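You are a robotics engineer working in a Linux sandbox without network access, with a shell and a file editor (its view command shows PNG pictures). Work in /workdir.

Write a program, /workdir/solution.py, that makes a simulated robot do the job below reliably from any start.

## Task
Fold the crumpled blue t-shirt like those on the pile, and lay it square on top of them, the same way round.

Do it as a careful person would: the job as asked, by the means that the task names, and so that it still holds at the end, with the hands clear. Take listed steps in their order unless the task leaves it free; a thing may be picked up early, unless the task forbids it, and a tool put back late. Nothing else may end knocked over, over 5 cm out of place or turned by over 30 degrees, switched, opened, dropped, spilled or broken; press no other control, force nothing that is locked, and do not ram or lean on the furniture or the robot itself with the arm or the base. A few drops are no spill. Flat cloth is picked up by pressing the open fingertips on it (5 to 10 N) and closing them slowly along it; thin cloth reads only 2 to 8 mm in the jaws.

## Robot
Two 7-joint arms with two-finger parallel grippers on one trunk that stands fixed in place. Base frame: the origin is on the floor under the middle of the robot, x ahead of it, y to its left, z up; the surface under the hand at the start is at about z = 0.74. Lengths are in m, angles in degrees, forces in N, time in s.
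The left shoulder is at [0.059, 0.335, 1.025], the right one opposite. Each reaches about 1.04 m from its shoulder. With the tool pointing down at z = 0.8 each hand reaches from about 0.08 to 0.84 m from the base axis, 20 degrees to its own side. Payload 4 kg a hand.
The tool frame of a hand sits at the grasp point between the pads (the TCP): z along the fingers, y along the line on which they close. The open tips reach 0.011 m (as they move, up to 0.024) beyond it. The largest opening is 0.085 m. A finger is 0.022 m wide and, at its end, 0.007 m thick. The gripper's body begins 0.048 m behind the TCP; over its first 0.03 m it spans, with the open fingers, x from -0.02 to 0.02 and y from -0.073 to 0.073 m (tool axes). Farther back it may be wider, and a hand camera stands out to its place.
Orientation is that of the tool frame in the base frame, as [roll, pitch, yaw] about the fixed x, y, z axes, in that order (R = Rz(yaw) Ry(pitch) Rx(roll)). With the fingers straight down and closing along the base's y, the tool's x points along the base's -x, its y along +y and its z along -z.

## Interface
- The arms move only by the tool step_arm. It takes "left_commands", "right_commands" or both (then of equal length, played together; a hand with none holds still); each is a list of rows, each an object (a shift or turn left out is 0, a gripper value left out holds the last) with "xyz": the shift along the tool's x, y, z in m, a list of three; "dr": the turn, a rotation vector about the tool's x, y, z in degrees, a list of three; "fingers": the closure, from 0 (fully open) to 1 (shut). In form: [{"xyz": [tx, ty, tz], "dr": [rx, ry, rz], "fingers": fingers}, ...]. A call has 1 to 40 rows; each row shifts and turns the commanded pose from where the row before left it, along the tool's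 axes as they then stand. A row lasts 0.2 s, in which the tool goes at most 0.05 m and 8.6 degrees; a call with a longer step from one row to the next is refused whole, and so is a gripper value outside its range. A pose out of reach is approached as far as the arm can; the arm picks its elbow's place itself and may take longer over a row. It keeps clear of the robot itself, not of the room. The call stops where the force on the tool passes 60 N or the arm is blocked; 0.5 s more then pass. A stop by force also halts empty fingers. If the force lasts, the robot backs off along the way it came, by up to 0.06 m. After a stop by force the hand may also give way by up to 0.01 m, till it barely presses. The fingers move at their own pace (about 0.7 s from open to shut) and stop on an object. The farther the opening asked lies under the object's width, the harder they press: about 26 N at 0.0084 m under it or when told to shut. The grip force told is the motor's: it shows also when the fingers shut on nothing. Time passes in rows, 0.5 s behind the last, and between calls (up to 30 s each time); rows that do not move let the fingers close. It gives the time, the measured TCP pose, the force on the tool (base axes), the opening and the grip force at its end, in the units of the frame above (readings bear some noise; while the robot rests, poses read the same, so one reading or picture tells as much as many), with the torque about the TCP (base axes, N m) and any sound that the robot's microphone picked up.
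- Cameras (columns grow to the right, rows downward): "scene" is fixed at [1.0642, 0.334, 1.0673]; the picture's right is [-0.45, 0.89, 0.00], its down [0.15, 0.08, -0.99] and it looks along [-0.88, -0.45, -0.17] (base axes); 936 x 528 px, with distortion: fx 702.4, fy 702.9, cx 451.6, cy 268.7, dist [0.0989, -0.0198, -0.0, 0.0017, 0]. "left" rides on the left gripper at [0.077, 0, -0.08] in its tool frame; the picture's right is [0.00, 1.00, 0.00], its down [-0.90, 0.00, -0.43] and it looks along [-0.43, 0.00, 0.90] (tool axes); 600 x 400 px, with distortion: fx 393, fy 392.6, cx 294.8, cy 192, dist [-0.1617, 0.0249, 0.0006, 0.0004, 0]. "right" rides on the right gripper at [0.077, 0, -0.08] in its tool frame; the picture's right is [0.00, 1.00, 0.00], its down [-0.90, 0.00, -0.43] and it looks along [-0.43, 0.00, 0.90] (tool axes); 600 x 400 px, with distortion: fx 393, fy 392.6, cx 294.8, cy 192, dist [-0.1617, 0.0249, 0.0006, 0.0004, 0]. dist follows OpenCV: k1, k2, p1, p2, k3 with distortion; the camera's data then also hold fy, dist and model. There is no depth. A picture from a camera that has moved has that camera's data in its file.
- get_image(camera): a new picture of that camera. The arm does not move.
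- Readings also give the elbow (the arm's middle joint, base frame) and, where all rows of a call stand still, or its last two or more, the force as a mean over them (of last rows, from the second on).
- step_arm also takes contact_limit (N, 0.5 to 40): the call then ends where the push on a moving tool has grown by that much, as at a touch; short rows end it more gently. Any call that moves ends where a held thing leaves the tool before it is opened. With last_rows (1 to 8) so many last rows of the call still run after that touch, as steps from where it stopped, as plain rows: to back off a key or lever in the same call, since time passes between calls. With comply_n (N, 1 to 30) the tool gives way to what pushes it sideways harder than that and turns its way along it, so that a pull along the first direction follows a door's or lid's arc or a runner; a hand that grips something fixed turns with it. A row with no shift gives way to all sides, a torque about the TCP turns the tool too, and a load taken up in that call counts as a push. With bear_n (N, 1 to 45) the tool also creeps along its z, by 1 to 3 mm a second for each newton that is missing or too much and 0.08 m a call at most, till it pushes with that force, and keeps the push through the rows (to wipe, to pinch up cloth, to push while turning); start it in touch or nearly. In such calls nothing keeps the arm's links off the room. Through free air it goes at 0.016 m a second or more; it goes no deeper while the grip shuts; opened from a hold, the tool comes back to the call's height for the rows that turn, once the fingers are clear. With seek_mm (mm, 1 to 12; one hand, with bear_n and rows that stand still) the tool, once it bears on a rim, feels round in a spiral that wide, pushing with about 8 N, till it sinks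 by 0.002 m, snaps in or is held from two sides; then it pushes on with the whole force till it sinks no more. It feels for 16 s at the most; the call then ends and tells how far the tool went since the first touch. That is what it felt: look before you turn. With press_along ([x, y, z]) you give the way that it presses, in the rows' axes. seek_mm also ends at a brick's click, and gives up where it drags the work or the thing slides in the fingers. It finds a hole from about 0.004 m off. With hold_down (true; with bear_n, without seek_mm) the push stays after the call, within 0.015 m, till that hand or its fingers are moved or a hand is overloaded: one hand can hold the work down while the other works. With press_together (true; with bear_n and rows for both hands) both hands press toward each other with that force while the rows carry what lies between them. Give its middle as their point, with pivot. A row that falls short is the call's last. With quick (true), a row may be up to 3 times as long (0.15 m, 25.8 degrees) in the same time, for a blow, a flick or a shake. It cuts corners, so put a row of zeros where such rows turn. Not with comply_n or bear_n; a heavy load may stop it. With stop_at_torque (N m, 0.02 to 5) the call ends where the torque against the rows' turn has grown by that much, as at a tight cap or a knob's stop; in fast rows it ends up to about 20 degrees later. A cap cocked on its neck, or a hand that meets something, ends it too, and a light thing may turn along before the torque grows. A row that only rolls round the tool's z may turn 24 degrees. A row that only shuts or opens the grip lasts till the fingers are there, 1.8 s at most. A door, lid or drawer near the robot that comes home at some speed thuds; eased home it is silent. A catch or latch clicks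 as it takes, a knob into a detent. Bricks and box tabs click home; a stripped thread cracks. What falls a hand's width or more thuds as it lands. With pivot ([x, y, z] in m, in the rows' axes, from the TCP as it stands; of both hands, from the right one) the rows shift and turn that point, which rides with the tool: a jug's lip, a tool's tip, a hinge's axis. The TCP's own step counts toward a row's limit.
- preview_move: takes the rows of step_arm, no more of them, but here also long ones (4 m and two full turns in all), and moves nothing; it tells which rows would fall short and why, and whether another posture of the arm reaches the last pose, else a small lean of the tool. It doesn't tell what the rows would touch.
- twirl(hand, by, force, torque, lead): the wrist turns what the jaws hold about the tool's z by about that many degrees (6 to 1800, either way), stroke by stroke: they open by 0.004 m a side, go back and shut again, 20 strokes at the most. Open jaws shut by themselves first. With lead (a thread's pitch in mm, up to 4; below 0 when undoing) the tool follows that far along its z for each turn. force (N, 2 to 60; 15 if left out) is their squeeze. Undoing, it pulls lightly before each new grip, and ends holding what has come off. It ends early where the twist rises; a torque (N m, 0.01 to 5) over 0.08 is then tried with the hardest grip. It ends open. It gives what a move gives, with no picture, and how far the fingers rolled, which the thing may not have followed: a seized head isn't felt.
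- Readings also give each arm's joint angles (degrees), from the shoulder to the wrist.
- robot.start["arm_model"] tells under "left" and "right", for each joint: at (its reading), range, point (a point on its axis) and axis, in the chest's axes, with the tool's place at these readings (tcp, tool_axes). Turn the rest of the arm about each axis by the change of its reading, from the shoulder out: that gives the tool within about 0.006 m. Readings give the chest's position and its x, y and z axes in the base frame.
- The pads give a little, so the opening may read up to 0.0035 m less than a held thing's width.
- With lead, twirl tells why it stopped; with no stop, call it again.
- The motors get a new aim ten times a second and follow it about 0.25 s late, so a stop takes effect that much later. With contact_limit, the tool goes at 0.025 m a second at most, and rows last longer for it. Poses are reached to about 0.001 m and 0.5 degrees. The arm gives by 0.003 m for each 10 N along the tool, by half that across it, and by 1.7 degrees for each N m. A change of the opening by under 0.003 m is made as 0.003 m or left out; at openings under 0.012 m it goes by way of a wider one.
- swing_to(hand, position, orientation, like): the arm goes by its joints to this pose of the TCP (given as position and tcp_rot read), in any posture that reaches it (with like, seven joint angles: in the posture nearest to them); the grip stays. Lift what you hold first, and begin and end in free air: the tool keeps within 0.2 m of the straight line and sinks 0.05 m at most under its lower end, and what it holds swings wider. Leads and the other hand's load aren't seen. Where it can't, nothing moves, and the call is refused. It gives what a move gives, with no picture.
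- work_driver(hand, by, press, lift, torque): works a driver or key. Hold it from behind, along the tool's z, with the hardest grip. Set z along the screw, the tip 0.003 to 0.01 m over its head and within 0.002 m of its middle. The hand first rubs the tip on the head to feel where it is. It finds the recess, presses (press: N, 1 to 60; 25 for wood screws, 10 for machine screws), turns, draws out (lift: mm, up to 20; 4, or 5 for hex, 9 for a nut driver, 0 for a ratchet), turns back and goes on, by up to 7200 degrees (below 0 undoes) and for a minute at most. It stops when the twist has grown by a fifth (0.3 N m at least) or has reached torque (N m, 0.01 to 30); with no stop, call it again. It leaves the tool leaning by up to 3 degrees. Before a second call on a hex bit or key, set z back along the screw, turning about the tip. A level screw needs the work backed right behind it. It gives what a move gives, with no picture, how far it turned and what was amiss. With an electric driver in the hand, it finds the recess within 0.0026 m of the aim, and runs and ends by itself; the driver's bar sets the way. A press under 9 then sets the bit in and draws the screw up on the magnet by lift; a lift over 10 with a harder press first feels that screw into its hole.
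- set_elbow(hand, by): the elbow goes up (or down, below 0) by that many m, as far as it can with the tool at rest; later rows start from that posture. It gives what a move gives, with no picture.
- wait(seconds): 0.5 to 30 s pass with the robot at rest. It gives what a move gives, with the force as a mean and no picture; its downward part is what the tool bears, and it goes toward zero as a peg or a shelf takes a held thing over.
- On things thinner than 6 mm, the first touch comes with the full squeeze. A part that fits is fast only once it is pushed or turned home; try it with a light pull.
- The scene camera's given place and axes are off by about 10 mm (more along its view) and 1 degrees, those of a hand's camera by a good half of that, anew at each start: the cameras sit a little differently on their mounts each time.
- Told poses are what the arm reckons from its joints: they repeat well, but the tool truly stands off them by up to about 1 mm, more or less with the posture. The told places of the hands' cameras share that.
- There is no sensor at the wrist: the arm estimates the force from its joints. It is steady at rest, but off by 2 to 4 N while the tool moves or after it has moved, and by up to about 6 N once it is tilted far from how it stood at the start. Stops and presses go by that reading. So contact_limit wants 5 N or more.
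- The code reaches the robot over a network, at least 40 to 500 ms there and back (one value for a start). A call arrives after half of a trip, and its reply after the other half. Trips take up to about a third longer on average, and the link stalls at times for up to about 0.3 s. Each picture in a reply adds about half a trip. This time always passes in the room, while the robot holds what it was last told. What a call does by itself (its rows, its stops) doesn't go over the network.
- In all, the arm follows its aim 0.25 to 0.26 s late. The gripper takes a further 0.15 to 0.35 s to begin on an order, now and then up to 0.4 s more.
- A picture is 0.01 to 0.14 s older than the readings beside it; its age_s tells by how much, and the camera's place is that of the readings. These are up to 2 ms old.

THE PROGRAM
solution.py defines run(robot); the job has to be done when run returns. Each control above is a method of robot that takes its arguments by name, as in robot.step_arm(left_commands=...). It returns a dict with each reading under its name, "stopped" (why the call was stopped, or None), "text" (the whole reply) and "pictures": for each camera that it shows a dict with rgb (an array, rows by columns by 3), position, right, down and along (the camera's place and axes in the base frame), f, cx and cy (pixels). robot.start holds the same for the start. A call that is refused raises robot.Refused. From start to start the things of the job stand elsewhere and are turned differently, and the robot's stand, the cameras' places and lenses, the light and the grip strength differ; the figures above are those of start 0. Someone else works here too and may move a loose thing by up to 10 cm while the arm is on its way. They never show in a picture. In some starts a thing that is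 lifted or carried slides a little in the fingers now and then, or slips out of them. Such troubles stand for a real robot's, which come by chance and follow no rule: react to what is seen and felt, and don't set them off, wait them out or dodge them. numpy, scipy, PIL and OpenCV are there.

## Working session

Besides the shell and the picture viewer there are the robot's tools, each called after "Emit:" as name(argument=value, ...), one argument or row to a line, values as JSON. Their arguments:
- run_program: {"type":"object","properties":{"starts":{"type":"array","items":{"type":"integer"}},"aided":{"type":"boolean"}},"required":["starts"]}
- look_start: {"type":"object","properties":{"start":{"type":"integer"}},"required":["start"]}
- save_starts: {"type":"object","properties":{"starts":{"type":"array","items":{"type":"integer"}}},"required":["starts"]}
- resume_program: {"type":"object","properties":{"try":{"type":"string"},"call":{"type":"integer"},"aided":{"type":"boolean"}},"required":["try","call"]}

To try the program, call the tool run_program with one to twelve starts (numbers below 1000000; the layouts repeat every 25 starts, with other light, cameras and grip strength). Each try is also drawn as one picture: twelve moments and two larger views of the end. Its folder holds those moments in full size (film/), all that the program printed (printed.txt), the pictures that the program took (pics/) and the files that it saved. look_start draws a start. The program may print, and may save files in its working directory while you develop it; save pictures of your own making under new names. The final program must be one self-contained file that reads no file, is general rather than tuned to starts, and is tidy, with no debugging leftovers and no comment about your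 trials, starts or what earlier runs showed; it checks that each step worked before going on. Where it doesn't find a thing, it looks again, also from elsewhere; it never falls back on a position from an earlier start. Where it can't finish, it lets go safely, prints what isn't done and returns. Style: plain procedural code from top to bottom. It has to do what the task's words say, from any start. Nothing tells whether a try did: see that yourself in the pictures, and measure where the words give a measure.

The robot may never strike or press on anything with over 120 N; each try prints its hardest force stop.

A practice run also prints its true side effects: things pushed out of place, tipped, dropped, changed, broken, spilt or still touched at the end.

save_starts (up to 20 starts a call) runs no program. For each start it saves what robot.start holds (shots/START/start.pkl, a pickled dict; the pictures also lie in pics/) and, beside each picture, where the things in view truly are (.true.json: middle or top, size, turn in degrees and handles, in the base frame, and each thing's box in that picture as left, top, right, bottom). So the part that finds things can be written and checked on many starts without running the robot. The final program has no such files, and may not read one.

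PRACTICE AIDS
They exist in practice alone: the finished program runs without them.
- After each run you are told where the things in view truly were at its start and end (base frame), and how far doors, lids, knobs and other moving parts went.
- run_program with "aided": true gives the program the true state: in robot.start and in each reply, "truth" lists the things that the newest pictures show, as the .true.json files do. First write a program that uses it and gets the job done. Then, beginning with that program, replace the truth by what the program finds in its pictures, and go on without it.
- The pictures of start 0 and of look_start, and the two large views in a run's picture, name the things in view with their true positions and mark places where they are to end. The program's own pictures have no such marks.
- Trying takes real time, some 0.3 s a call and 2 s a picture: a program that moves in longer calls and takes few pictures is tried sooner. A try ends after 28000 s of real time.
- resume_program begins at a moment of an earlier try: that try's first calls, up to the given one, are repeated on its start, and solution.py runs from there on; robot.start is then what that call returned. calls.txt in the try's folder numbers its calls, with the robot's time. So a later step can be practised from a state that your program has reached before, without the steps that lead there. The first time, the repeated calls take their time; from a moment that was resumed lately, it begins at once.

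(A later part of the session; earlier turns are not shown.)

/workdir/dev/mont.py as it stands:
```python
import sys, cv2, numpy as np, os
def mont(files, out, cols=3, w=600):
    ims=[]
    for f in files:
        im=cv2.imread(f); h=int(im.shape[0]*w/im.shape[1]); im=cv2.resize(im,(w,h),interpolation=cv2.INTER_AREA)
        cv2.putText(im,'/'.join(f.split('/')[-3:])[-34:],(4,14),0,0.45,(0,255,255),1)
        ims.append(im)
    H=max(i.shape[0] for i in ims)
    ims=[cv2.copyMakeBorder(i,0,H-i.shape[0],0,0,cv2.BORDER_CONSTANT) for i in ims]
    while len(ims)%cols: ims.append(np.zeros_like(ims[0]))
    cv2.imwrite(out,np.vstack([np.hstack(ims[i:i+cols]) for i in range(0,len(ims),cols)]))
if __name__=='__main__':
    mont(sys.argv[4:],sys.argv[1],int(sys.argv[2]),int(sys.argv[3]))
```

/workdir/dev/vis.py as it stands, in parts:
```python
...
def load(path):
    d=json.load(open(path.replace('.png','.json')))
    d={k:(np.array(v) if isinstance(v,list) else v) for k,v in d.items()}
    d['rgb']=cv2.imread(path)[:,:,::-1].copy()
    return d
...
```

View /workdir/dev/m.png

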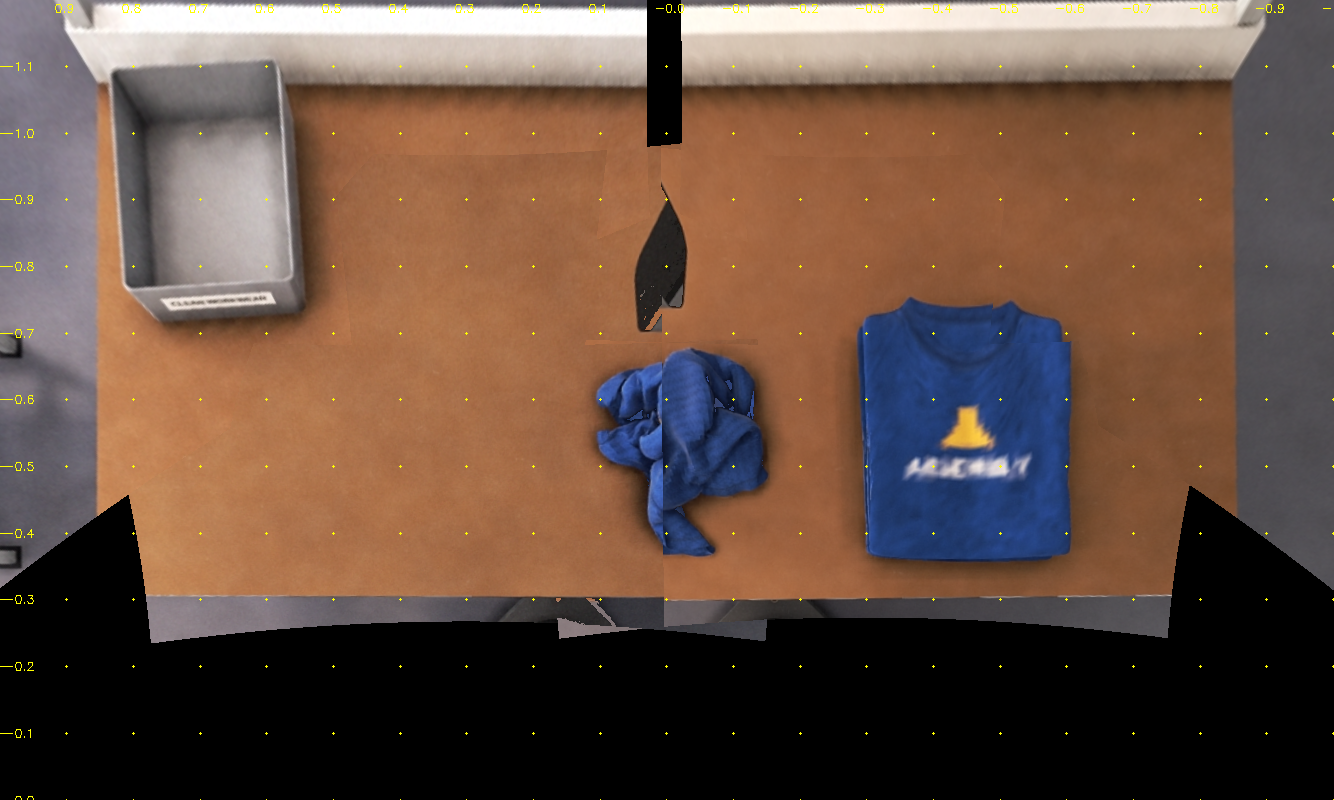

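```bash
cd /workdir; cat > dev/lib0.py <<'E'
import time, sys, os
import numpy as np
import cv2
from scipy.spatial.transform import Rotation as Rot

HANDS = ("left", "right")
S = {}
SH = {"left": np.array([0.059, 0.335, 1.025]), "right": np.array([0.059, -0.335, 1.025])}

def note(reply):
    S["last"] = reply
    if "truth" in reply:
        for t in reply["truth"]:
            if t["name"] == "works t-shirt":
                S["truth"] = t
    return reply

def pose(hand):
    r = S["last"]
    return np.array(r[hand + "_position"], float), Rot.from_euler("xyz", r[hand + "_tcp_rot"], degrees=True).as_matrix()

def tool(heading=0.0, lean=0.0, roll=0.0):
    return (Rot.from_euler("z", heading, degrees=True) * Rot.from_euler("y", -lean, degrees=True) * Rot.from_euler("x", 180, degrees=True) * Rot.from_euler("z", roll, degrees=True)).as_matrix()

def rows_for(p, R, poses):
    rows = []
    for q, Q, f in poses:
        row = {"xyz": (R.T @ (q - p)).tolist(), "dr": Rot.from_matrix(R.T @ Q).as_rotvec(degrees=True).tolist()}
        if f is not None:
            row["fingers"] = float(f)
        rows.append(row)
        p, R = q, Q
    return rows

def brief(r, hands):
    return " ".join("%s p%s F%s w%.4f q%s" % (h[0], r[h + "_position"], r[h + "_force"], r[h + "_gripper_width"], [int(a) for a in r[h + "_joint angles"]]) for h in hands)

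def extra(r):
    return [l for l in r["text"].split("\n") if not l.startswith(("t:", "left_", "right_", "chest", "left joints", "right joints"))]

def play(robot, tracks, **kw):
    cmds = {h + "_commands": rows_for(*pose(h), tr) for h, tr in tracks.items()}
    count = len(next(iter(cmds.values())))
    t0 = time.time(); s0 = S["last"]["t"]
    for i in range(0, count, 40):
        r = note(robot.step_arm(**{k: v[i:i + 40] for k, v in cmds.items()}, **kw))
        S["n"] = S.get("n", 0) + 1
    err = {h[0]: np.round(1000 * (pose(h)[0] - tr[-1][0]), 1).tolist() for h, tr in tracks.items()}
    print("#%d play %d t=%.1f dt=%.1f real=%.1f" % (S["n"], count, r["t"], r["t"] - s0, time.time() - t0), r["stopped"], "err", err, brief(r, tracks), extra(r), flush=True)
    return r

def path(robot, ways, step=0.048, turn=8.4, fingers=None, **kw):
    """ways: hand -> list of (position, rotation); all lists equally long."""
    at = {h: pose(h) for h in ways}
    tracks = {h: [] for h in ways}
    for i in range(len(next(iter(ways.values())))):
        goal = {h: (at[h][0] if w[i][0] is None else np.array(w[i][0], float), at[h][1] if w[i][1] is None else w[i][1]) for h, w in ways.items()}
        st = step[i] if isinstance(step, (list, tuple)) else step
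        n = 1
        for h in ways:
            n = max(n, int(np.ceil(np.linalg.norm(goal[h][0] - at[h][0]) / st)), int(np.ceil(np.degrees(Rot.from_matrix(at[h][1].T @ goal[h][1]).magnitude()) / turn)))
        for h in ways:
            (p, R), (q, Q) = at[h], goal[h]
            v = Rot.from_matrix(R.T @ Q).as_rotvec()
            tracks[h] += [(p + (q - p) * k / n, R @ Rot.from_rotvec(v * k / n).as_matrix(), (fingers or {}).get(h)) for k in range(1, n + 1)]
        at = goal
    return play(robot, tracks, **kw)

def go(robot, left=None, right=None, **kw):
    ways = {h: (w if isinstance(w, list) else [w]) for h, w in (("left", left), ("right", right)) if w is not None}
    return path(robot, ways, **kw)

def grip(robot, **f):
    return play(robot, {h: [(*pose(h), v)] for h, v in f.items()})

def unwind(robot):
    tracks = {}
    for h in HANDS:
        p, R = pose(h)
        j7 = S["last"][h + "_joint angles"][6]
        a = -180 * np.sign(j7) * (1 if h == "left" else -1)
        tracks[h] = [(p, R @ Rot.from_euler("z", a * k / 8, degrees=True).as_matrix(), None) for k in range(1, 9)]
    play(robot, tracks)

def shot(robot, cam):
    r = robot.get_image(camera=cam)
    S["n"] = S.get("n", 0) + 1
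    for t in r.get("truth", []):
        if t["name"] == "works t-shirt":
            S["truth"] = t
    t = S.get("truth", {})
    print("#%d shot" % S["n"], cam, t.get("own_corners"), t.get("neck"), t.get("lies_open"), t.get("top_z"), flush=True)
    return r["pictures"][cam]

def pinch(robot, spots, opening=0.5, press=7):
    """spots: hand -> (xy, rotation)"""
    path(robot, {h: [([*xy, 0.85], R), ([*xy, 0.775], R)] for h, (xy, R) in spots.items()}, fingers={h: opening for h in spots})
    play(robot, {h: [(*pose(h), None)] * 3 for h in spots}, bear_n=press)
    play(robot, {h: [(*pose(h), f) for f in np.linspace(opening, 1, 5)[1:]] for h in spots}, bear_n=press)
E
cat > dev/e2.py <<'E'
def run(robot):
    note(robot.start)
    print("began", time.time())
    unwind(robot)
    y0 = robot.start["left_position"][1]
    c = np.array(S["truth"]["own_corners"])
    if abs(y0 - 0.2431) < 0.001:
        go(robot, left=([0.5, 0.25, 1.35], tool(0, 25)), right=([0.5, -0.25, 1.35], tool(0, 25)))
        shot(robot, "left"); shot(robot, "right")
        go(robot, left=([0.37, -0.02, 0.95], tool(-20, 0)), right=([0.35, -0.6, 1.2], tool(40, 60)))
        pinch(robot, {"left": (c[3, :2] + [0.008, 0.012], tool(-20, 0))})
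        go(robot, left=[([0.42, 0.0, 1.1], tool(-20, 15)), ([0.48, 0.15, 1.4], tool(-20, 60)), ([0.48, 0.2, 1.68], tool(-20, 100))],
           right=[([0.35, -0.6, 1.2], tool(60, 80)), ([0.35, -0.6, 1.2], tool(80, 110)), ([0.35, -0.6, 1.2], tool(80, 110))])
        shot(robot, "right"); shot(robot, "scene")
        go(robot, left=[([0.48, -0.1, 1.55], tool(-30, 90)), ([0.5, 0.2, 1.2], tool(-10, 50)), ([0.5, 0.65, 0.85], tool(10, 10))],
           right=[([0.35, -0.6, 1.2], tool(60, 80)), ([0.4, -0.4, 1.3], tool(40, 50)), ([0.5, -0.05, 1.35], tool(30, 30))])
        shot(robot, "right")
    elif abs(y0 - 0.1695) < 0.001:
        go(robot, left=([0.5, 0.25, 1.0], tool(0, 0)))
        for k in range(3):
            r = note(robot.wait(seconds=0.5)); print(brief(r, ["left"]))
        go(robot, left=([0.5, 0.35, 0.8], tool(0, 0)))
        for k in range(3):
            r = note(robot.wait(seconds=0.5)); print(brief(r, ["left"]))
        for f in (0, 0.3, 0.5, 0.7, 1.0):
            go(robot, left=([0.5, 0.35, 0.78], tool(0, 0)), fingers={"left": f})
            grip(robot, left=f)
            shot(robot, "left")
            play(robot, {"left": [(*pose("left"), None)] * 10}, bear_n=7)
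        go(robot, left=([0.5, 0.35, 0.9], tool(0, 0)), fingers={"left": 0})
        go(robot, left=([0.5, 0.35, 1.3], tool(0, 25)), quick=True, step=0.14, turn=25)
        go(robot, left=([0.5, 0.35, 1.3], tool(90, 25)), quick=True, step=0.14, turn=25)
        go(robot, left=([0.5, 0.0, 1.0], tool(0, 0)), quick=True, step=0.14, turn=25)
        go(robot, left=([0.5, 0.35, 1.3], tool(0, 25)))
        r = robot.preview_move(left_commands=[{"xyz": [0.3, 0, 0]}, {"xyz": [0.3, 0, 0]}])
        print(r)
        go(robot, right=([0.37, -0.02, 0.95], tool(20, 0)))
        pinch(robot, {"right": (c[3, :2] + [0.008, 0.012], tool(20, 0))})
        go(robot, right=[([0.42, -0.05, 1.1], tool(20, 15)), ([0.48, -0.1, 1.4], tool(20, 60)), ([0.48, -0.1, 1.68], tool(20, 100))],
           left=[([0.35, 0.6, 1.2], tool(-60, 80)), ([0.35, 0.65, 1.2], tool(-80, 110)), ([0.35, 0.65, 1.2], tool(-80, 110))])
        shot(robot, "left")
        for k in range(3):
            go(robot, right=(None, pose("right")[1] @ Rot.from_euler("x", -25, degrees=True).as_matrix()))
            shot(robot, "left")
    else:
        go(robot, left=([0.5, 0.25, 1.35], tool(0, 25)), right=([0.5, -0.25, 1.35], tool(0, 25)))
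        go(robot, left=([0.5, 0.05, 0.95], tool(0, 0)), right=([0.35, -0.6, 1.2], tool(40, 60)))
        pinch(robot, {"left": (c[3, :2] + [0.008, 0.012], tool(-20, 0))}, opening=0.3)
        go(robot, left=[([0.42, 0.0, 1.1], tool(-20, 15)), ([0.48, 0.15, 1.4], tool(-20, 60)), ([0.48, 0.2, 1.68], tool(-20, 100))],
           right=[([0.35, -0.6, 1.2], tool(60, 80)), ([0.35, -0.6, 1.2], tool(80, 110)), ([0.35, -0.6, 1.2], tool(80, 110))])
        shot(robot, "right"); shot(robot, "scene")
    print("ended", time.time())
E
cat dev/lib0.py dev/e2.py > solution.py
```

```text
(no output)
```

Emit:
run_program(
  starts=[0,25,21],
  aided=true,
)

```text
start 0: the program ran to its end; ended at 34 s after 13 calls; force stops 0; side effects: wt tee is still touched; picture: runs/005_start0/film.png
truly, at the start (base frame, m): works t-shirt middle [0.534, -0.022, 0.771], its own corners (two of the hem, then the upper outer ends) [[0.459, -0.029, 0.742], [0.496, -0.126, 0.741], [0.623, -0.007, 0.741], [0.364, -0.054, 0.741]], the middle of its top edge [0.544, 0.011, 0.742], 16% lying open; folded works t-shirt middle [0.539, -0.44, 0.789], turned -90.0 degrees; folded works t-shirt middle [0.55, -0.432, 0.769], turned -89.0 degrees; folded works t-shirt middle [0.546, -0.442, 0.749], turned -91.0 degrees
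truly, at the end (base frame, m): works t-shirt middle [0.535, 0.258, 0.762], its own corners (two of the hem, then the upper outer ends) [[0.41, 0.151, 0.754], [0.619, -0.075, 0.755], [0.584, -0.025, 0.759], [0.511, 0.625, 0.846]], the middle of its top edge [0.428, 0.287, 0.765], 33% lying open
.8 None err {'l': [0.3, -0.2, 0.3], 'r': [0.4, 0.9, 0.4]} l p[0.4864, 0.2429, 1.0489] F[0.4, 0.6, -1.3] w0.0850 q[58, 33, 80, 86, -32, 87, 21] r p[0.4925, -0.2296, 1.0481] F[-0.4, 0.8, -1.0] w0.0850 q[59, 36, 83, 84, -36, 90, 22] []
#2 play 7 t=5.5 dt=2.1 real=1.1 None err {'l': [-0.6, 0.8, -0.5], 'r': [-1.1, -1.0, -0.5]} l p[0.4994, 0.2508, 1.3495] F[0.9, -0.1, -0.2] w0.0850 q[61, 18, 88, 45, -29, 107, 7] r p[0.4989, -0.251, 1.3495] F[-0.5, 0.5, -2.8] w0.0850 q[62, 19, 93, 45, -31, 107, 9] []
#3 shot left [[0.459, -0.029, 0.742], [0.496, -0.126, 0.741], [0.623, -0.007, 0.741], [0.364, -0.054, 0.741]] [0.544, 0.011, 0.742] 0.16 0.843
#4 shot right [[0.459, -0.029, 0.742], [0.496, -0.126, 0.741], [0.623, -0.007, 0.741], [0.364, -0.054, 0.741]] [0.544, 0.011, 0.742] 0.16 0.843
#5 play 11 t=9.9 dt=4.4 real=2.0 None err {'l': [0.8, -0.1, -1.2], 'r': [1.2, 0.8, -0.6]} l p[0.3708, -0.0201, 0.9488] F[1.8, 0.2, -0.3] w0.0850 q[90, 42, 74, 92, -42, 77, 9] r p[0.3512, -0.5992, 1.1994] F[0.9, 1.3, -1.8] w0.0850 q[72, -23, 141, 83, -42, 100, 109] []
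#6 play 5 t=11.5 dt=1.6 real=2.4 None err {'l': [0.2, 0.6, 0.3]} l p[0.3722, -0.0414, 0.7753] F[-1.3, 0.0, 0.0] w0.0425 q[85, 58, 62, 99, -59, 61, 18] []
#7 play 3 t=12.8 dt=1.3 real=8.5 None err {'l': [0.4, 0.1, -7.9]} l p[0.3726, -0.0413, 0.7674] F[-2.0, 0.7, 1.5] w0.0425 q[84, 59, 61, 99, -59, 60, 18] []
#8 play 4 t=19.8 dt=7.0 real=42.0 None err {'l': [0.9, 0.7, 0.5]} l p[0.3735, -0.0406, 0.7679] F[-0.3, 1.9, 6.0] w0.0035 q[85, 59, 61, 99, -59, 60, 17] []
#9 play 22 t=25.7 dt=5.9 real=37.6 None err {'l': [4.4, 4.3, -5.4], 'r': [0.4, -0.1, -0.2]} l p[0.4844, 0.2043, 1.6746] F[0.8, 1.7, -0.6] w0.0031 q[139, 18, 164, 68, -68, 46, 43] r p[0.3504, -0.6001, 1.1998] F[1.9, 0.3, -1.0] w0.0850 q[83, -79, 97, 70, -31, 107, 86] []
#10 shot right [[0.573, 0.109, 1.169], [0.487, 0.282, 0.93], [0.519, 0.226, 0.996], [0.505, 0.16, 1.676]] [0.567, 0.134, 1.311] 0.08 1.696
#11 shot scene [[0.583, 0.12, 1.168], [0.496, 0.253, 0.928], [0.523, 0.21, 0.995], [0.509, 0.16, 1.676]] [0.574, 0.142, 1.311] 0.08 1.696
#12 play 29 t=33.4 dt=7.7 real=46.2 None err {'l': [-0.6, -1.0, -0.3], 'r': [1.1, -1.8, 0.5]} l p[0.4994, 0.649, 0.8497] F[-0.5, -1.1, -0.6] w0.0035 q[121, -40, 152, 93, 18, 41, 15] r p[0.5011, -0.0518, 1.3505] F[0.0, 1.6, -2.8] w0.0850 q[37, 15, 8, 37, -2, 97, 0] []
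#13 shot right [[0.41, 0.151, 0.754], [0.619, -0.075, 0.755], [0.584, -0.025, 0.759], [0.511, 0.625, 0.847]] [0.428, 0.287, 0.765] 0.33 0.847
ended 1798249662.3444982

start 25: the program ran to its end; ended at 73 s after 47 calls; force stops 0; side effects: wt tee is still touched; picture: runs/005_start25/film.png
truly, at the start (base frame, m): works t-shirt middle [0.534, -0.022, 0.771], its own corners (two of the hem, then the upper outer ends) [[0.459, -0.029, 0.742], [0.496, -0.126, 0.741], [0.623, -0.007, 0.741], [0.364, -0.054, 0.741]], the middle of its top edge [0.544, 0.011, 0.742], 16% lying open; folded works t-shirt middle [0.539, -0.44, 0.789], turned -90.0 degrees; folded works t-shirt middle [0.55, -0.432, 0.769], turned -89.0 degrees; folded works t-shirt middle [0.546, -0.442, 0.749], turned -91.0 degrees
truly, at the end (base frame, m): works t-shirt middle [0.52, -0.114, 1.316], its own corners (two of the hem, then the upper outer ends) [[0.628, -0.155, 1.21], [0.462, -0.061, 0.972], [0.564, -0.142, 1.039], [0.512, -0.121, 1.671]], the middle of its top edge [0.436, -0.145, 1.349], 9% lying open
90.0, 'tilt': 0, 'foot_top_z': [0.779, 0.799]}, {'name': 'folded works t-shirt', 'centre': [0.55, -0.432, 0.769], 'size': [0.286, 0.372, 0.02], 'yaw': -89.0, 'tilt': 0, 'foot_top_z': [0.756, 0.781]}, {'name': 'folded works t-shirt', 'centre': [0.546, -0.442, 0.749], 'size': [0.286, 0.372, 0.02], 'yaw': -91.0, 'tilt': 0, 'foot_top_z': [0.736, 0.762]}], 'pictures': {}}
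#29 play 5 t=55.1 dt=1.9 real=0.8 None err {'r': [-0.3, -0.2, -0.9]} r p[0.3697, -0.0202, 0.9491] F[0.5, -1.0, -0.3] w0.0853 q[87, 35, 68, 97, -34, 71, 8] []
#30 play 5 t=57.0 dt=1.9 real=2.3 None err {'r': [0.0, -0.3, 0.2]} r p[0.372, -0.0423, 0.7752] F[-0.2, 0.2, 0.5] w0.0429 q[76, 48, 52, 111, -53, 48, 26] []
#31 play 3 t=58.3 dt=1.3 real=3.8 None err {'r': [-0.1, 0.8, -7.7]} r p[0.3719, -0.0415, 0.7675] F[0.4, -0.2, 1.0] w0.0432 q[75, 49, 51, 111, -54, 47, 26] []
#32 play 4 t=61.3 dt=3.0 real=20.0 None err {'r': [1.8, -0.9, 0.0]} r p[0.3737, -0.0424, 0.7675] F[-0.1, -2.0, 6.6] w0.0035 q[75, 49, 51, 111, -54, 46, 26] []
#33 play 23 t=67.4 dt=6.1 real=49.6 None err {'l': [-1.2, 0.2, 1.3], 'r': [3.5, -1.0, -3.7]} l p[0.3488, 0.6502, 1.2013] F[3.1, 0.8, -0.4] w0.0853 q[87, -88, 80, 56, -21, 111, 72] r p[0.4835, -0.101, 1.6763] F[2.7, -0.4, -6.6] w0.0035 q[147, 17, 146, 64, -36, 32, 17] []
#34 shot left [[0.592, -0.12, 1.216], [0.471, -0.034, 0.981], [0.552, -0.11, 1.047], [0.516, -0.092, 1.677]] [0.532, -0.179, 1.358] 0.08 1.705
#35 play 3 t=69.2 dt=1.8 real=9.3 None err {'r': [0.6, 0.7, -1.0]} r p[0.4841, -0.1003, 1.6753] F[1.2, 0.9, -5.8] w0.0032 q[109, 33, 134, 51, -26, 47, -14] []
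#36 shot left [[0.634, -0.122, 1.214], [0.463, -0.067, 0.976], [0.578, -0.125, 1.043], [0.516, -0.108, 1.675]] [0.447, -0.154, 1.354] 0.09 1.704
#37 play 3 t=71.5 dt=2.3 real=13.1 None err {'r': [-0.5, -0.9, -0.1]} r p[0.4836, -0.1012, 1.6752] F[-0.2, 0.0, -6.1] w0.0032 q[72, 32, 123, 2, -21, 87, -38] []
#38 shot left [[0.624, -0.16, 1.211], [0.468, -0.055, 0.973], [0.562, -0.143, 1.04], [0.512, -0.12, 1.673]] [0.434, -0.142, 1.351] 0.09 1.703
#39 play 3 t=72.8 dt=1.3 real=6.6 None err {'r': [-0.6, 0.4, -1.1]} r p[0.483, -0.1008, 1.6741] F[0.0, -0.6, -6.4] w0.0032 q[71, 33, 123, 2, -21, 88, -39] ['right hand out of reach, approached as far as the arm can: row 1 (row 1: joint 4 at its end (1 is at the shoulder); short by 0.001 m and 8.0 degrees)']
#40 shot left [[0.628, -0.154, 1.21], [0.462, -0.062, 0.971], [0.565, -0.142, 1.039], [0.512, -0.121, 1.671]] [0.436, -0.145, 1.349] 0.09 1.702
ended 1798249667.6809695

start 21: the program ran to its end; ended at 25 s after 9 calls; force stops 0; side effects: wt tee is still touched; picture: runs/005_start21/film.png
truly, at the start (base frame, m): works t-shirt middle [0.554, 0.023, 0.77], its own corners (two of the hem, then the upper outer ends) [[0.48, 0.004, 0.742], [0.533, -0.085, 0.741], [0.638, 0.054, 0.741], [0.391, -0.037, 0.741]], the middle of its top edge [0.557, 0.058, 0.742], 16% lying open; folded works t-shirt middle [0.539, -0.44, 0.789], turned -90.0 degrees; folded works t-shirt middle [0.55, -0.432, 0.769], turned -89.0 degrees; folded works t-shirt middle [0.546, -0.442, 0.749], turned -91.0 degrees
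truly, at the end (base frame, m): works t-shirt middle [0.52, 0.186, 1.294], its own corners (two of the hem, then the upper outer ends) [[0.492, 0.173, 1.171], [0.465, 0.238, 0.946], [0.517, 0.172, 1.021], [0.5, 0.192, 1.674]], the middle of its top edge [0.621, 0.168, 1.338], 8% lying open
began 1798249507.2350287
#1 play 8 t=3.3 dt=3.3 real=1.8 None err {'l': [0.4, -0.5, 0.2], 'r': [0.5, -0.5, 0.4]} l p[0.4822, 0.2511, 1.0325] F[0.2, -0.4, 0.8] w0.0852 q[60, 41, 92, 90, -41, 91, 31] r p[0.4166, -0.1963, 1.0799] F[-1.5, 0.3, -0.8] w0.0852 q[67, 13, 60, 91, -12, 82, -6] []
#2 play 7 t=5.5 dt=2.2 real=1.3 None err {'l': [0.5, 1.8, -0.3], 'r': [0.0, 1.7, 0.3]} l p[0.5005, 0.2518, 1.3497] F[0.8, 2.7, -1.2] w0.0852 q[59, 22, 99, 44, -39, 111, 12] r p[0.5, -0.2483, 1.3503] F[0.1, -0.4, -1.0] w0.0852 q[54, 12, 64, 44, -14, 103, 0] []
#3 play 10 t=9.0 dt=3.5 real=2.4 None err {'l': [1.2, 0.1, 0.4], 'r': [-0.5, 1.5, 1.6]} l p[0.5012, 0.0501, 0.9504] F[1.0, 0.7, 0.5] w0.0852 q[70, 54, 83, 80, -53, 89, 8] r p[0.3495, -0.5985, 1.2016] F[-1.2, -3.3, -0.7] w0.0852 q[67, -72, 51, 83, 26, 86, 40] []
#4 play 6 t=10.8 dt=1.8 real=2.2 None err {'l': [0.3, -0.5, 0.1]} l p[0.3993, -0.0255, 0.7751] F[-0.6, 0.0, -0.1] w0.0593 q[84, 65, 71, 98, -66, 70, 25] []
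#5 play 3 t=12.0 dt=1.2 real=6.8 None err {'l': [-0.3, -0.4, -8.3]} l p[0.399, -0.0259, 0.7668] F[1.2, 1.0, 0.3] w0.0593 q[84, 65, 71, 98, -67, 69, 25] []
#6 play 4 t=19.2 dt=7.2 real=43.2 None err {'l': [2.3, 0.8, 1.6]} l p[0.4013, -0.0251, 0.7684] F[3.3, 3.0, 7.0] w0.0055 q[84, 65, 70, 98, -66, 69, 25] []
#7 play 21 t=24.7 dt=5.5 real=33.7 None err {'l': [1.0, 0.4, -4.4], 'r': [0.3, -0.2, -0.4]} l p[0.481, 0.2004, 1.6756] F[-2.3, 3.3, -0.8] w0.0053 q[134, 19, 162, 68, -72, 49, 44] r p[0.3503, -0.6002, 1.1996] F[-1.0, -0.9, -1.3] w0.0852 q[91, -103, 49, 70, 1, 97, 53] []
#8 shot right [[0.494, 0.192, 1.17], [0.449, 0.269, 0.95], [0.521, 0.176, 1.02], [0.5, 0.192, 1.675]] [0.611, 0.242, 1.341] 0.09 1.7
#9 shot scene [[0.49, 0.178, 1.171], [0.459, 0.248, 0.947], [0.516, 0.171, 1.021], [0.5, 0.192, 1.674]] [0.625, 0.196, 1.339] 0.08 1.7
ended 1798249603.226686
```

```bash
cd /workdir; grep -h "began\|ended" runs/005_*/printed.txt; cut -c1-260 runs/005_start25/printed.txt | head -32; python3 dev/mont.py dev/m.png 3 600 runs/005_start0/pics/0{03,04,10,11,13}*.png runs/005_start25/pics/0{3,4}*left.png 2>&1; ls runs/005_start0/pics runs/005_start25/pics | grep png | tr '\n' ' '
```

```text
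began 1798249510.5441022
ended 1798249662.3444982
began 1798249507.2350287
ended 1798249603.226686
began 1798249507.4998102
ended 1798249667.6809695
began 1798249507.4998102
#1 play 8 t=3.4 dt=3.4 real=2.6 None err {'l': [-0.1, -0.1, 0.0], 'r': [0.1, 0.6, 0.1]} l p[0.4273, 0.1694, 1.0767] F[0.6, -1.1, -1.1] w0.0853 q[77, 27, 84, 88, -27, 88, 6] r p[0.513, -0.1798, 1.0175] F[-0.6, -0.5, 2.0] w0.0853 q[57, 36, 70, 82, -34, 84, 12] [
#2 play 3 t=4.7 dt=1.3 real=1.1 None err {'l': [-0.2, 0.0, -0.7]} l p[0.4998, 0.25, 0.9993] F[0.6, -2.6, 0.0] w0.0853 q[53, 35, 73, 90, -34, 80, 23] []
l p[0.4998, 0.2502, 0.9994] F[0.9, -2.3, 0.2] w0.0853 q[54, 35, 73, 90, -34, 80, 23]
l p[0.4998, 0.2502, 0.9994] F[1.0, -2.3, 0.3] w0.0853 q[54, 35, 73, 90, -34, 80, 23]
l p[0.4998, 0.2502, 0.9994] F[1.2, -2.4, 0.0] w0.0853 q[54, 35, 73, 90, -34, 80, 23]
#3 play 5 t=10.0 dt=1.7 real=1.2 None err {'l': [-0.6, -0.2, -0.1]} l p[0.4994, 0.3498, 0.7999] F[0.7, -0.1, -1.2] w0.0853 q[33, 49, 58, 107, -51, 54, 49] []
l p[0.5, 0.3497, 0.8005] F[0.4, -0.1, -1.8] w0.0853 q[33, 49, 58, 107, -51, 54, 49]
l p[0.5, 0.3497, 0.8004] F[0.3, 0.1, -1.7] w0.0853 q[33, 49, 58, 107, -51, 54, 49]
l p[0.5, 0.3497, 0.8004] F[0.4, 0.2, -1.6] w0.0853 q[33, 49, 58, 107, -51, 54, 49]
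#4 play 1 t=14.6 dt=0.9 real=0.5 None err {'l': [0.9, 0.8, -0.8]} l p[0.5009, 0.3508, 0.7792] F[-0.5, -1.3, -0.5] w0.0853 q[32, 51, 55, 108, -54, 52, 50] []
#5 play 1 t=15.5 dt=0.9 real=0.7 None err {'l': [-0.1, -0.5, 0.4]} l p[0.5008, 0.3503, 0.7796] F[-0.9, -1.3, -0.1] w0.0853 q[32, 51, 55, 108, -54, 52, 50] []
#6 shot left [[0.459, -0.029, 0.742], [0.496, -0.126, 0.741], [0.623, -0.007, 0.741], [0.364, -0.054, 0.741]] [0.544, 0.011, 0.742] 0.16 0.843
#7 play 10 t=18.5 dt=3.0 real=1.8 None err {'l': [-0.1, 0.0, -28.9]} l p[0.5007, 0.3503, 0.7507] F[1.2, -0.4, 0.8] w0.0853 q[30, 53, 52, 108, -57, 49, 53] []
#8 play 1 t=19.9 dt=1.4 real=1.8 None err {'l': [-0.3, 0.3, -0.2]} l p[0.4997, 0.3503, 0.7798] F[0.9, -0.8, -1.2] w0.0592 q[31, 50, 54, 109, -54, 50, 51] []
#9 play 1 t=20.9 dt=1.0 real=0.6 None err {'l': [-0.1, 0.0, -0.2]} l p[0.4996, 0.3503, 0.7796] F[0.7, -0.6, -1.2] w0.0592 q[31, 50, 54, 109, -54, 50, 51] []
#10 shot left [[0.459, -0.029, 0.742], [0.496, -0.126, 0.741], [0.623, -0.007, 0.741], [0.364, -0.054, 0.741]] [0.544, 0.011, 0.742] 0.16 0.843
#11 play 10 t=23.9 dt=3.0 real=2.5 None err {'l': [-0.2, 0.7, -20.7]} l p[0.4994, 0.351, 0.7589] F[-2.0, -2.6, 7.4] w0.0597 q[30, 51, 52, 109, -56, 48, 53] []
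#12 play 1 t=25.2 dt=1.3 real=1.5 None err {'l': [0.0, -0.7, -2.9]} l p[0.5, 0.3493, 0.7771] F[0.7, -1.3, -1.9] w0.0423 q[31, 50, 54, 108, -53, 50, 50] []
#13 play 1 t=26.1 dt=0.9 real=0.8 None err {'l': [0.0, 0.0, -0.1]} l p[0.5, 0.3493, 0.777] F[0.8, -1.2, -1.9] w0.0423 q[31, 50, 54, 108, -53, 50, 50] []
#14 shot left [[0.459, -0.029, 0.742], [0.496, -0.126, 0.741], [0.623, -0.007, 0.741], [0.364, -0.054, 0.741]] [0.544, 0.011, 0.742] 0.16 0.843
#15 play 10 t=29.1 dt=3.0 real=2.8 None err {'l': [0.0, 0.0, -15.1]} l p[0.5, 0.3493, 0.7619] F[-0.8, -1.7, 6.9] w0.0423 q[30, 51, 52, 108, -55, 48, 51] []
#16 play 1 t=30.5 dt=1.4 real=1.7 None err {'l': [-0.8, -0.2, -2.4]} l p[0.4992, 0.3498, 0.7776] F[0.3, -1.8, -1.7] w0.0252 q[31, 50, 53, 108, -52, 50, 50] []
#17 play 1 t=31.4 dt=0.9 real=0.7 None err {'l': [-0.1, 0.1, -0.1]} l p[0.4991, 0.3499, 0.7775] F[0.3, -1.8, -1.7] w0.0252 q[31, 50, 53, 108, -52, 50, 50] []
#18 shot left [[0.459, -0.029, 0.742], [0.496, -0.126, 0.741], [0.623, -0.007, 0.741], [0.364, -0.054, 0.741]] [0.544, 0.011, 0.742] 0.16 0.843
#19 play 10 t=34.4 dt=3.0 real=2.3 None err {'l': [0.4, 0.2, -13.9]} l p[0.4995, 0.3501, 0.7636] F[-1.4, -1.6, 7.4] w0.0252 q[29, 51, 51, 108, -54, 48, 51] []
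#20 play 1 t=35.8 dt=1.4 real=1.4 None err {'l': [-0.3, 0.0, -2.3]} l p[0.4997, 0.35, 0.7777] F[-0.2, -1.1, -1.2] w0.0000 q[30, 49, 52, 108, -52, 50, 49] []
#21 play 1 t=36.8 dt=1.0 real=0.9 None err {'l': [-0.1, 0.0, -0.1]} l p[0.4996, 0.35, 0.7776] F[-0.2, -1.0, -1.2] w0.0000 q[30, 49, 52, 108, -52, 50, 49] []
#22 shot left [[0.459, -0.029, 0.742], [0.496, -0.126, 0.741], [0.623, -0.007, 0.741], [0.364, -0.054, 0.741]] [0.544, 0.011, 0.742] 0.16 0.843
#23 play 10 t=39.8 dt=3.0 real=2.1 None err {'l': [0.8, -0.3, -13.7]} l p[0.5004, 0.3497, 0.7639] F[-1.8, -0.8, 6.6] w0.0000 q[29, 51, 51, 108, -53, 48, 50] []
#24 play 3 t=41.3 dt=1.5 real=1.3 None err {'l': [-0.8, 0.0, -3.1]} l p[0.4992, 0.35, 0.8969] F[0.4, -0.4, -1.5] w0.0853 q[36, 38, 63, 102, -38, 63, 39] []
#25 play 3 t=43.0 dt=1.7 real=0.8 None err {'l': [-0.9, -0.1, 0.1]} l p[0.4991, 0.3499, 1.3001] F[1.3, 0.6, -1.6] w0.0853 q[69, 8, 90, 63, -16, 91, 15] []
[ WARN:0@0.008] global loadsave.cpp:275 findDecoder imread_('runs/005_start0/pics/003*.png'): can't open/read file: check file path/integrity
Traceback (most recent call last):
  File "/workdir/dev/mont.py", line 13, in <module>
    mont(sys.argv[4:],sys.argv[1],int(sys.argv[2]),int(sys.argv[3]))
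    ~~~~^^^^^^^^^^^^^^^^^^^^^^^^^^^^^^^^^^^^^^^^^^^^^^^^^^^^^^^^^^^^
  File "/workdir/dev/mont.py", line 5, in mont
    im=cv2.imread(f); h=int(im.shape[0]*w/im.shape[1]); im=cv2.resize(im,(w,h),interpolation=cv2.INTER_AREA)
                            ^^^^^^^^
AttributeError: 'NoneType' object has no attribute 'shape'
000_left.png 000_right.png 000_scene.png 004_left.png 005_right.png 014_right.png 015_scene.png 018_right.png 000_left.png 000_right.png 000_scene.png 014_left.png 019_left.png 024_left.png 029_left.png 034_left.png 052_left.png 054_left.png 056_left.png 059_left.png 
```

```bash
cd /workdir; python3 dev/mont.py dev/m.png 3 600 runs/005_start0/pics/{004_left,014_right,015_scene,018_right}.png runs/005_start25/pics/{052,054,056,034}_left.png runs/005_start21/pics/01?_right.png; cut -c1-260 runs/005_start25/printed.txt | sed -n 33,37p
```

```text
#26 play 4 t=47.0 dt=4.0 real=2.1 None err {'l': [-0.8, -0.6, -0.8]} l p[0.4992, 0.3494, 1.2992] F[0.1, -1.5, -0.9] w0.0853 q[37, 26, 60, 36, -1, 117, -63] ['left hand out of reach, approached as far as the arm can: row 4 (row 4: joint 6 at its end (1 is at th
#27 play 4 t=49.7 dt=2.7 real=1.6 None err {'l': [0.2, 0.9, 0.8]} l p[0.5002, 0.0009, 1.0008] F[-1.1, -1.2, -0.7] w0.0853 q[52, 36, 30, 66, -17, 81, -24] []
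#28 play 10 t=53.2 dt=3.5 real=1.5 None err {'l': [0.2, -2.1, -1.2]} l p[0.5002, 0.3479, 1.2988] F[1.3, -0.2, -0.2] w0.0853 q[33, 3, 41, 62, -5, 90, 6] []
{'stopped': None, 'text': 'left hand would fall short: row 1, 2 (row 1: joint 6 at its end (1 is at the shoulder); short by 0.183 m and 0.0 degrees; no clear posture reaches the last pose from here)', 'left hand would fall short': 'row 1, 2 (row 1: joint 6 at 
#29 play 5 t=55.1 dt=1.9 real=0.8 None err {'r': [-0.3, -0.2, -0.9]} r p[0.3697, -0.0202, 0.9491] F[0.5, -1.0, -0.3] w0.0853 q[87, 35, 68, 97, -34, 71, 8] []
```

View /workdir/dev/m.png

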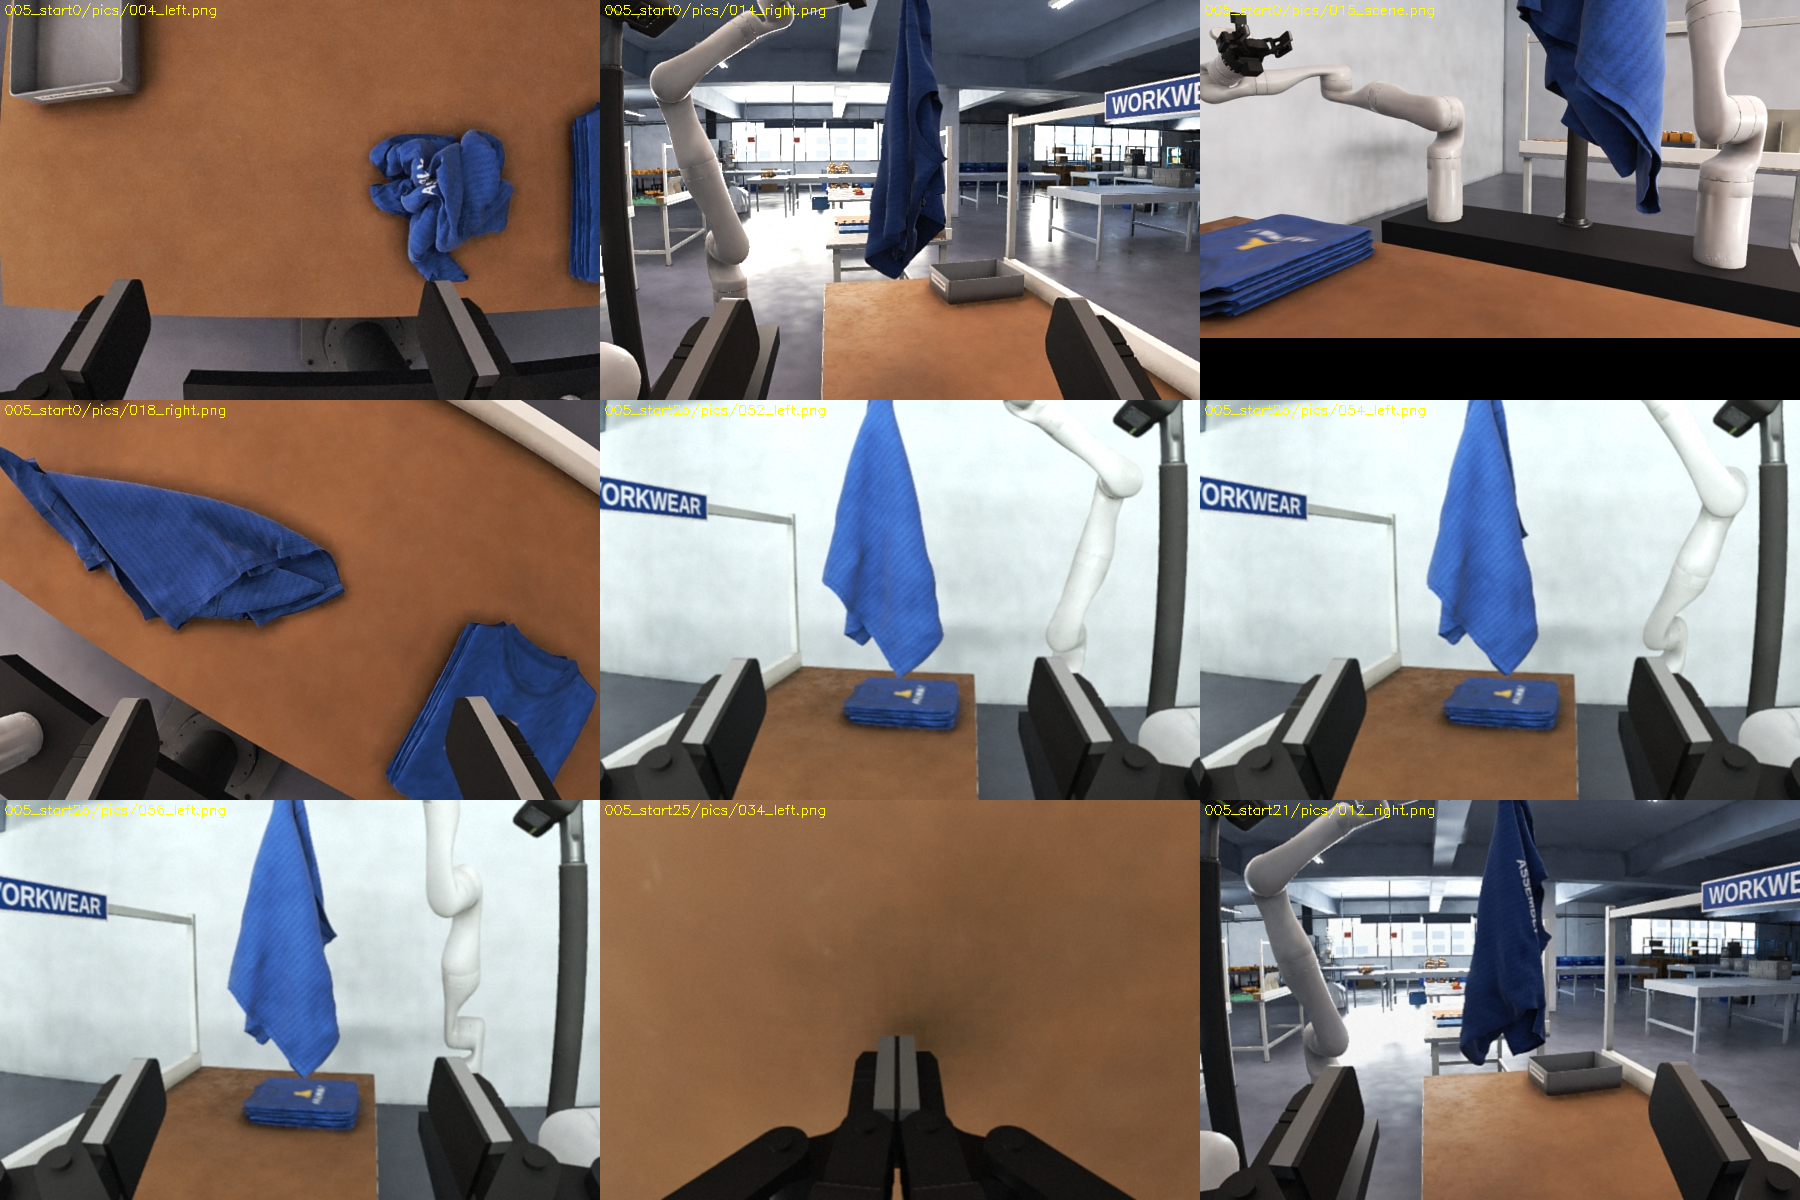

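```bash
cd /workdir; cat > dev/kin.py <<'E'
import numpy as np, pickle
from scipy.spatial.transform import Rotation as Rot
def tool(heading=0.0, lean=0.0, roll=0.0):
    return (Rot.from_euler("z", heading, degrees=True) * Rot.from_euler("y", -lean, degrees=True) * Rot.from_euler("x", 180, degrees=True) * Rot.from_euler("z", roll, degrees=True)).as_matrix()
def rod(a,t):
    K=np.array([[0,-a[2],a[1]],[a[2],0,-a[0]],[-a[1],a[0],0]])
    return np.eye(3)+np.sin(t)*K+(1-np.cos(t))*K@K
class Arm:
    def __init__(s,start,h):
        m=start['arm_model'][h]; c=np.array(start['chest position'])
        s.at=np.array(m['at']); s.P=np.array(m['point'])+c; s.A=np.array(m['axis']); s.A/=np.linalg.norm(s.A,axis=1)[:,None]
        s.tcp=np.array(m['tcp'])+c; s.R=Rot.from_matrix(np.array(m['tool_axes']).T).as_matrix(); s.lim=np.array(m['range'])
    def fk(s,q):
        R=np.eye(3); t=np.zeros(3); P=[];A=[]
        for i in range(7):
            P.append(R@s.P[i]+t); A.append(R@s.A[i])
            Q=rod(s.A[i],np.radians(q[i]-s.at[i]))
            t=t+R@(s.P[i]-Q@s.P[i]); R=R@Q
        p=R@s.tcp+t; P=np.array(P); A=np.array(A)
        return p,R@s.R,np.vstack([np.cross(A,p-P).T,A.T]),P
    def ik(s,q,p,R,it=30,lam=1e-4):
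        q=np.array(q,float)
        for _ in range(it):
            a,B,J,P=s.fk(q)
            e=np.r_[p-a,Rot.from_matrix(R@B.T).as_rotvec()]
            if np.abs(e).max()<1e-4: break
            dq=np.degrees(J.T@np.linalg.solve(J@J.T+lam*np.eye(6),e))
            free=~(((q+dq<s.lim[:,0])|(q+dq>s.lim[:,1])))
            if not free.all():
                J=J*free; dq=np.degrees(J.T@np.linalg.solve(J@J.T+lam*np.eye(6),e))
            q=np.clip(q+dq*min(1,15/np.abs(dq).max()),s.lim[:,0],s.lim[:,1])
        return q,np.linalg.norm(e[:3]),np.degrees(np.linalg.norm(e[3:]))
    def line(s,q,p,R,n=10):
        a,B,_,_=s.fk(q); v=Rot.from_matrix(B.T@R).as_rotvec()
        for k in range(1,n+1):
            q,e,f=s.ik(q,a+(np.array(p)-a)*k/n,B@Rot.from_rotvec(v*k/n).as_matrix())
        return q
if __name__=='__main__':
    np.set_printoptions(precision=1,suppress=True)
    st=pickle.load(open('/workdir/shots/0/start.pkl','rb'))
    for h,sg in (('left',-1),('right',1)):
        a=Arm(st,h); q=a.at.copy(); p,R,_,_=a.fk(q)
        for k in range(1,9): q,_,_=a.ik(q,p,R@Rot.from_euler('z',sg*22.5*k,degrees=True).as_matrix())
        print(h,q)
        seq={'left':[([0.5,0.25,1.35],tool(0,25)),([0.37,-0.02,0.95],tool(-20,0)),([0.372,-0.042,0.775],tool(-20,0)),([0.42, 0.0, 1.1], tool(-20, 15)), ([0.48, 0.15, 1.4], tool(-20, 60)), ([0.48, 0.2, 1.68], tool(-20, 100))],
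             'right':[([0.5,-0.25,1.35],tool(0,25)),([0.35, -0.6, 1.2], tool(40, 60)),([0.35, -0.6, 1.2], tool(60, 80)), ([0.35, -0.6, 1.2], tool(80, 110))]}[h]
        for p,R in seq:
            q=a.line(q,p,R); print('  ',q)
        print(np.round(a.fk(np.zeros(7))[3]*1000),a.fk(np.zeros(7))[0]*1000,a.fk(np.zeros(7))[1],a.fk(np.zeros(7))[2][3:].T)
E
python3 dev/kin.py
```

```text
left [17.6 17.6  8.6 85.  -2.6 77.6 -8.7]
   [ 20.6   9.3   9.4  43.4   3.5 102.9 -10.2]
   [ 43.9  26.7  -6.5  90.3   3.3  63.2 -31.2]
   [ 46.7  43.7  -4.8  97.8   5.3  38.7 -34.4]
   [ 44.   14.3  -3.3  81.9   8.1  70.6 -29. ]
   [ 38.5 -14.1   6.8  81.2  13.8  53.8 -12.8]
   [ 41.3 -16.6  13.9  67.1  14.6  29.2  -7.5]
[[  60.  330.  896.]
 [  60.  335. 1025.]
 [  60.  342. 1235.]
 [  60.  335. 1446.]
 [  60.  329. 1654.]
 [  60.  329. 1760.]
 [  60.  329. 1927.]] [  60.1  328.5 2069.3] [[-1. -0.  0.]
 [ 0. -1. -0.]
 [ 0. -0.  1.]] [[ 0.  0. -1.]
 [ 0.  1.  0.]
 [ 0.  0.  1.]
 [-0.  1. -0.]
 [-0. -0.  1.]
 [-0.  1.  0.]
 [ 0. -0.  1.]]
right [  0.8  19.9 -17.2  82.9   5.9  78.1 -18.3]
   [  2.9  10.3 -17.4  42.7  11.4 103.3 -14.3]
   [-59.7  20.8  28.6  83.1 -58.5 115.7 121.9]
   [-90.1  40.4 -27.6  71.6 -50.1 116.8 115.8]
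   [-91.2  70.1 -62.5  67.5 -44.9 116.5  98.1]
[[  60. -330.  896.]
 [  60. -335. 1025.]
 [  60. -342. 1235.]
 [  60. -335. 1446.]
 [  60. -329. 1654.]
 [  60. -329. 1760.]
 [  60. -329. 1927.]] [  59.7 -328.6 2069.4] [[-1.  0. -0.]
 [-0. -1.  0.]
 [-0.  0.  1.]] [[ 0.  0.  1.]
 [ 0.  1.  0.]
 [ 0. -0. -1.]
 [-0.  1. -0.]
 [ 0.  0. -1.]
 [ 0.  1.  0.]
 [ 0. -0. -1.]]
```

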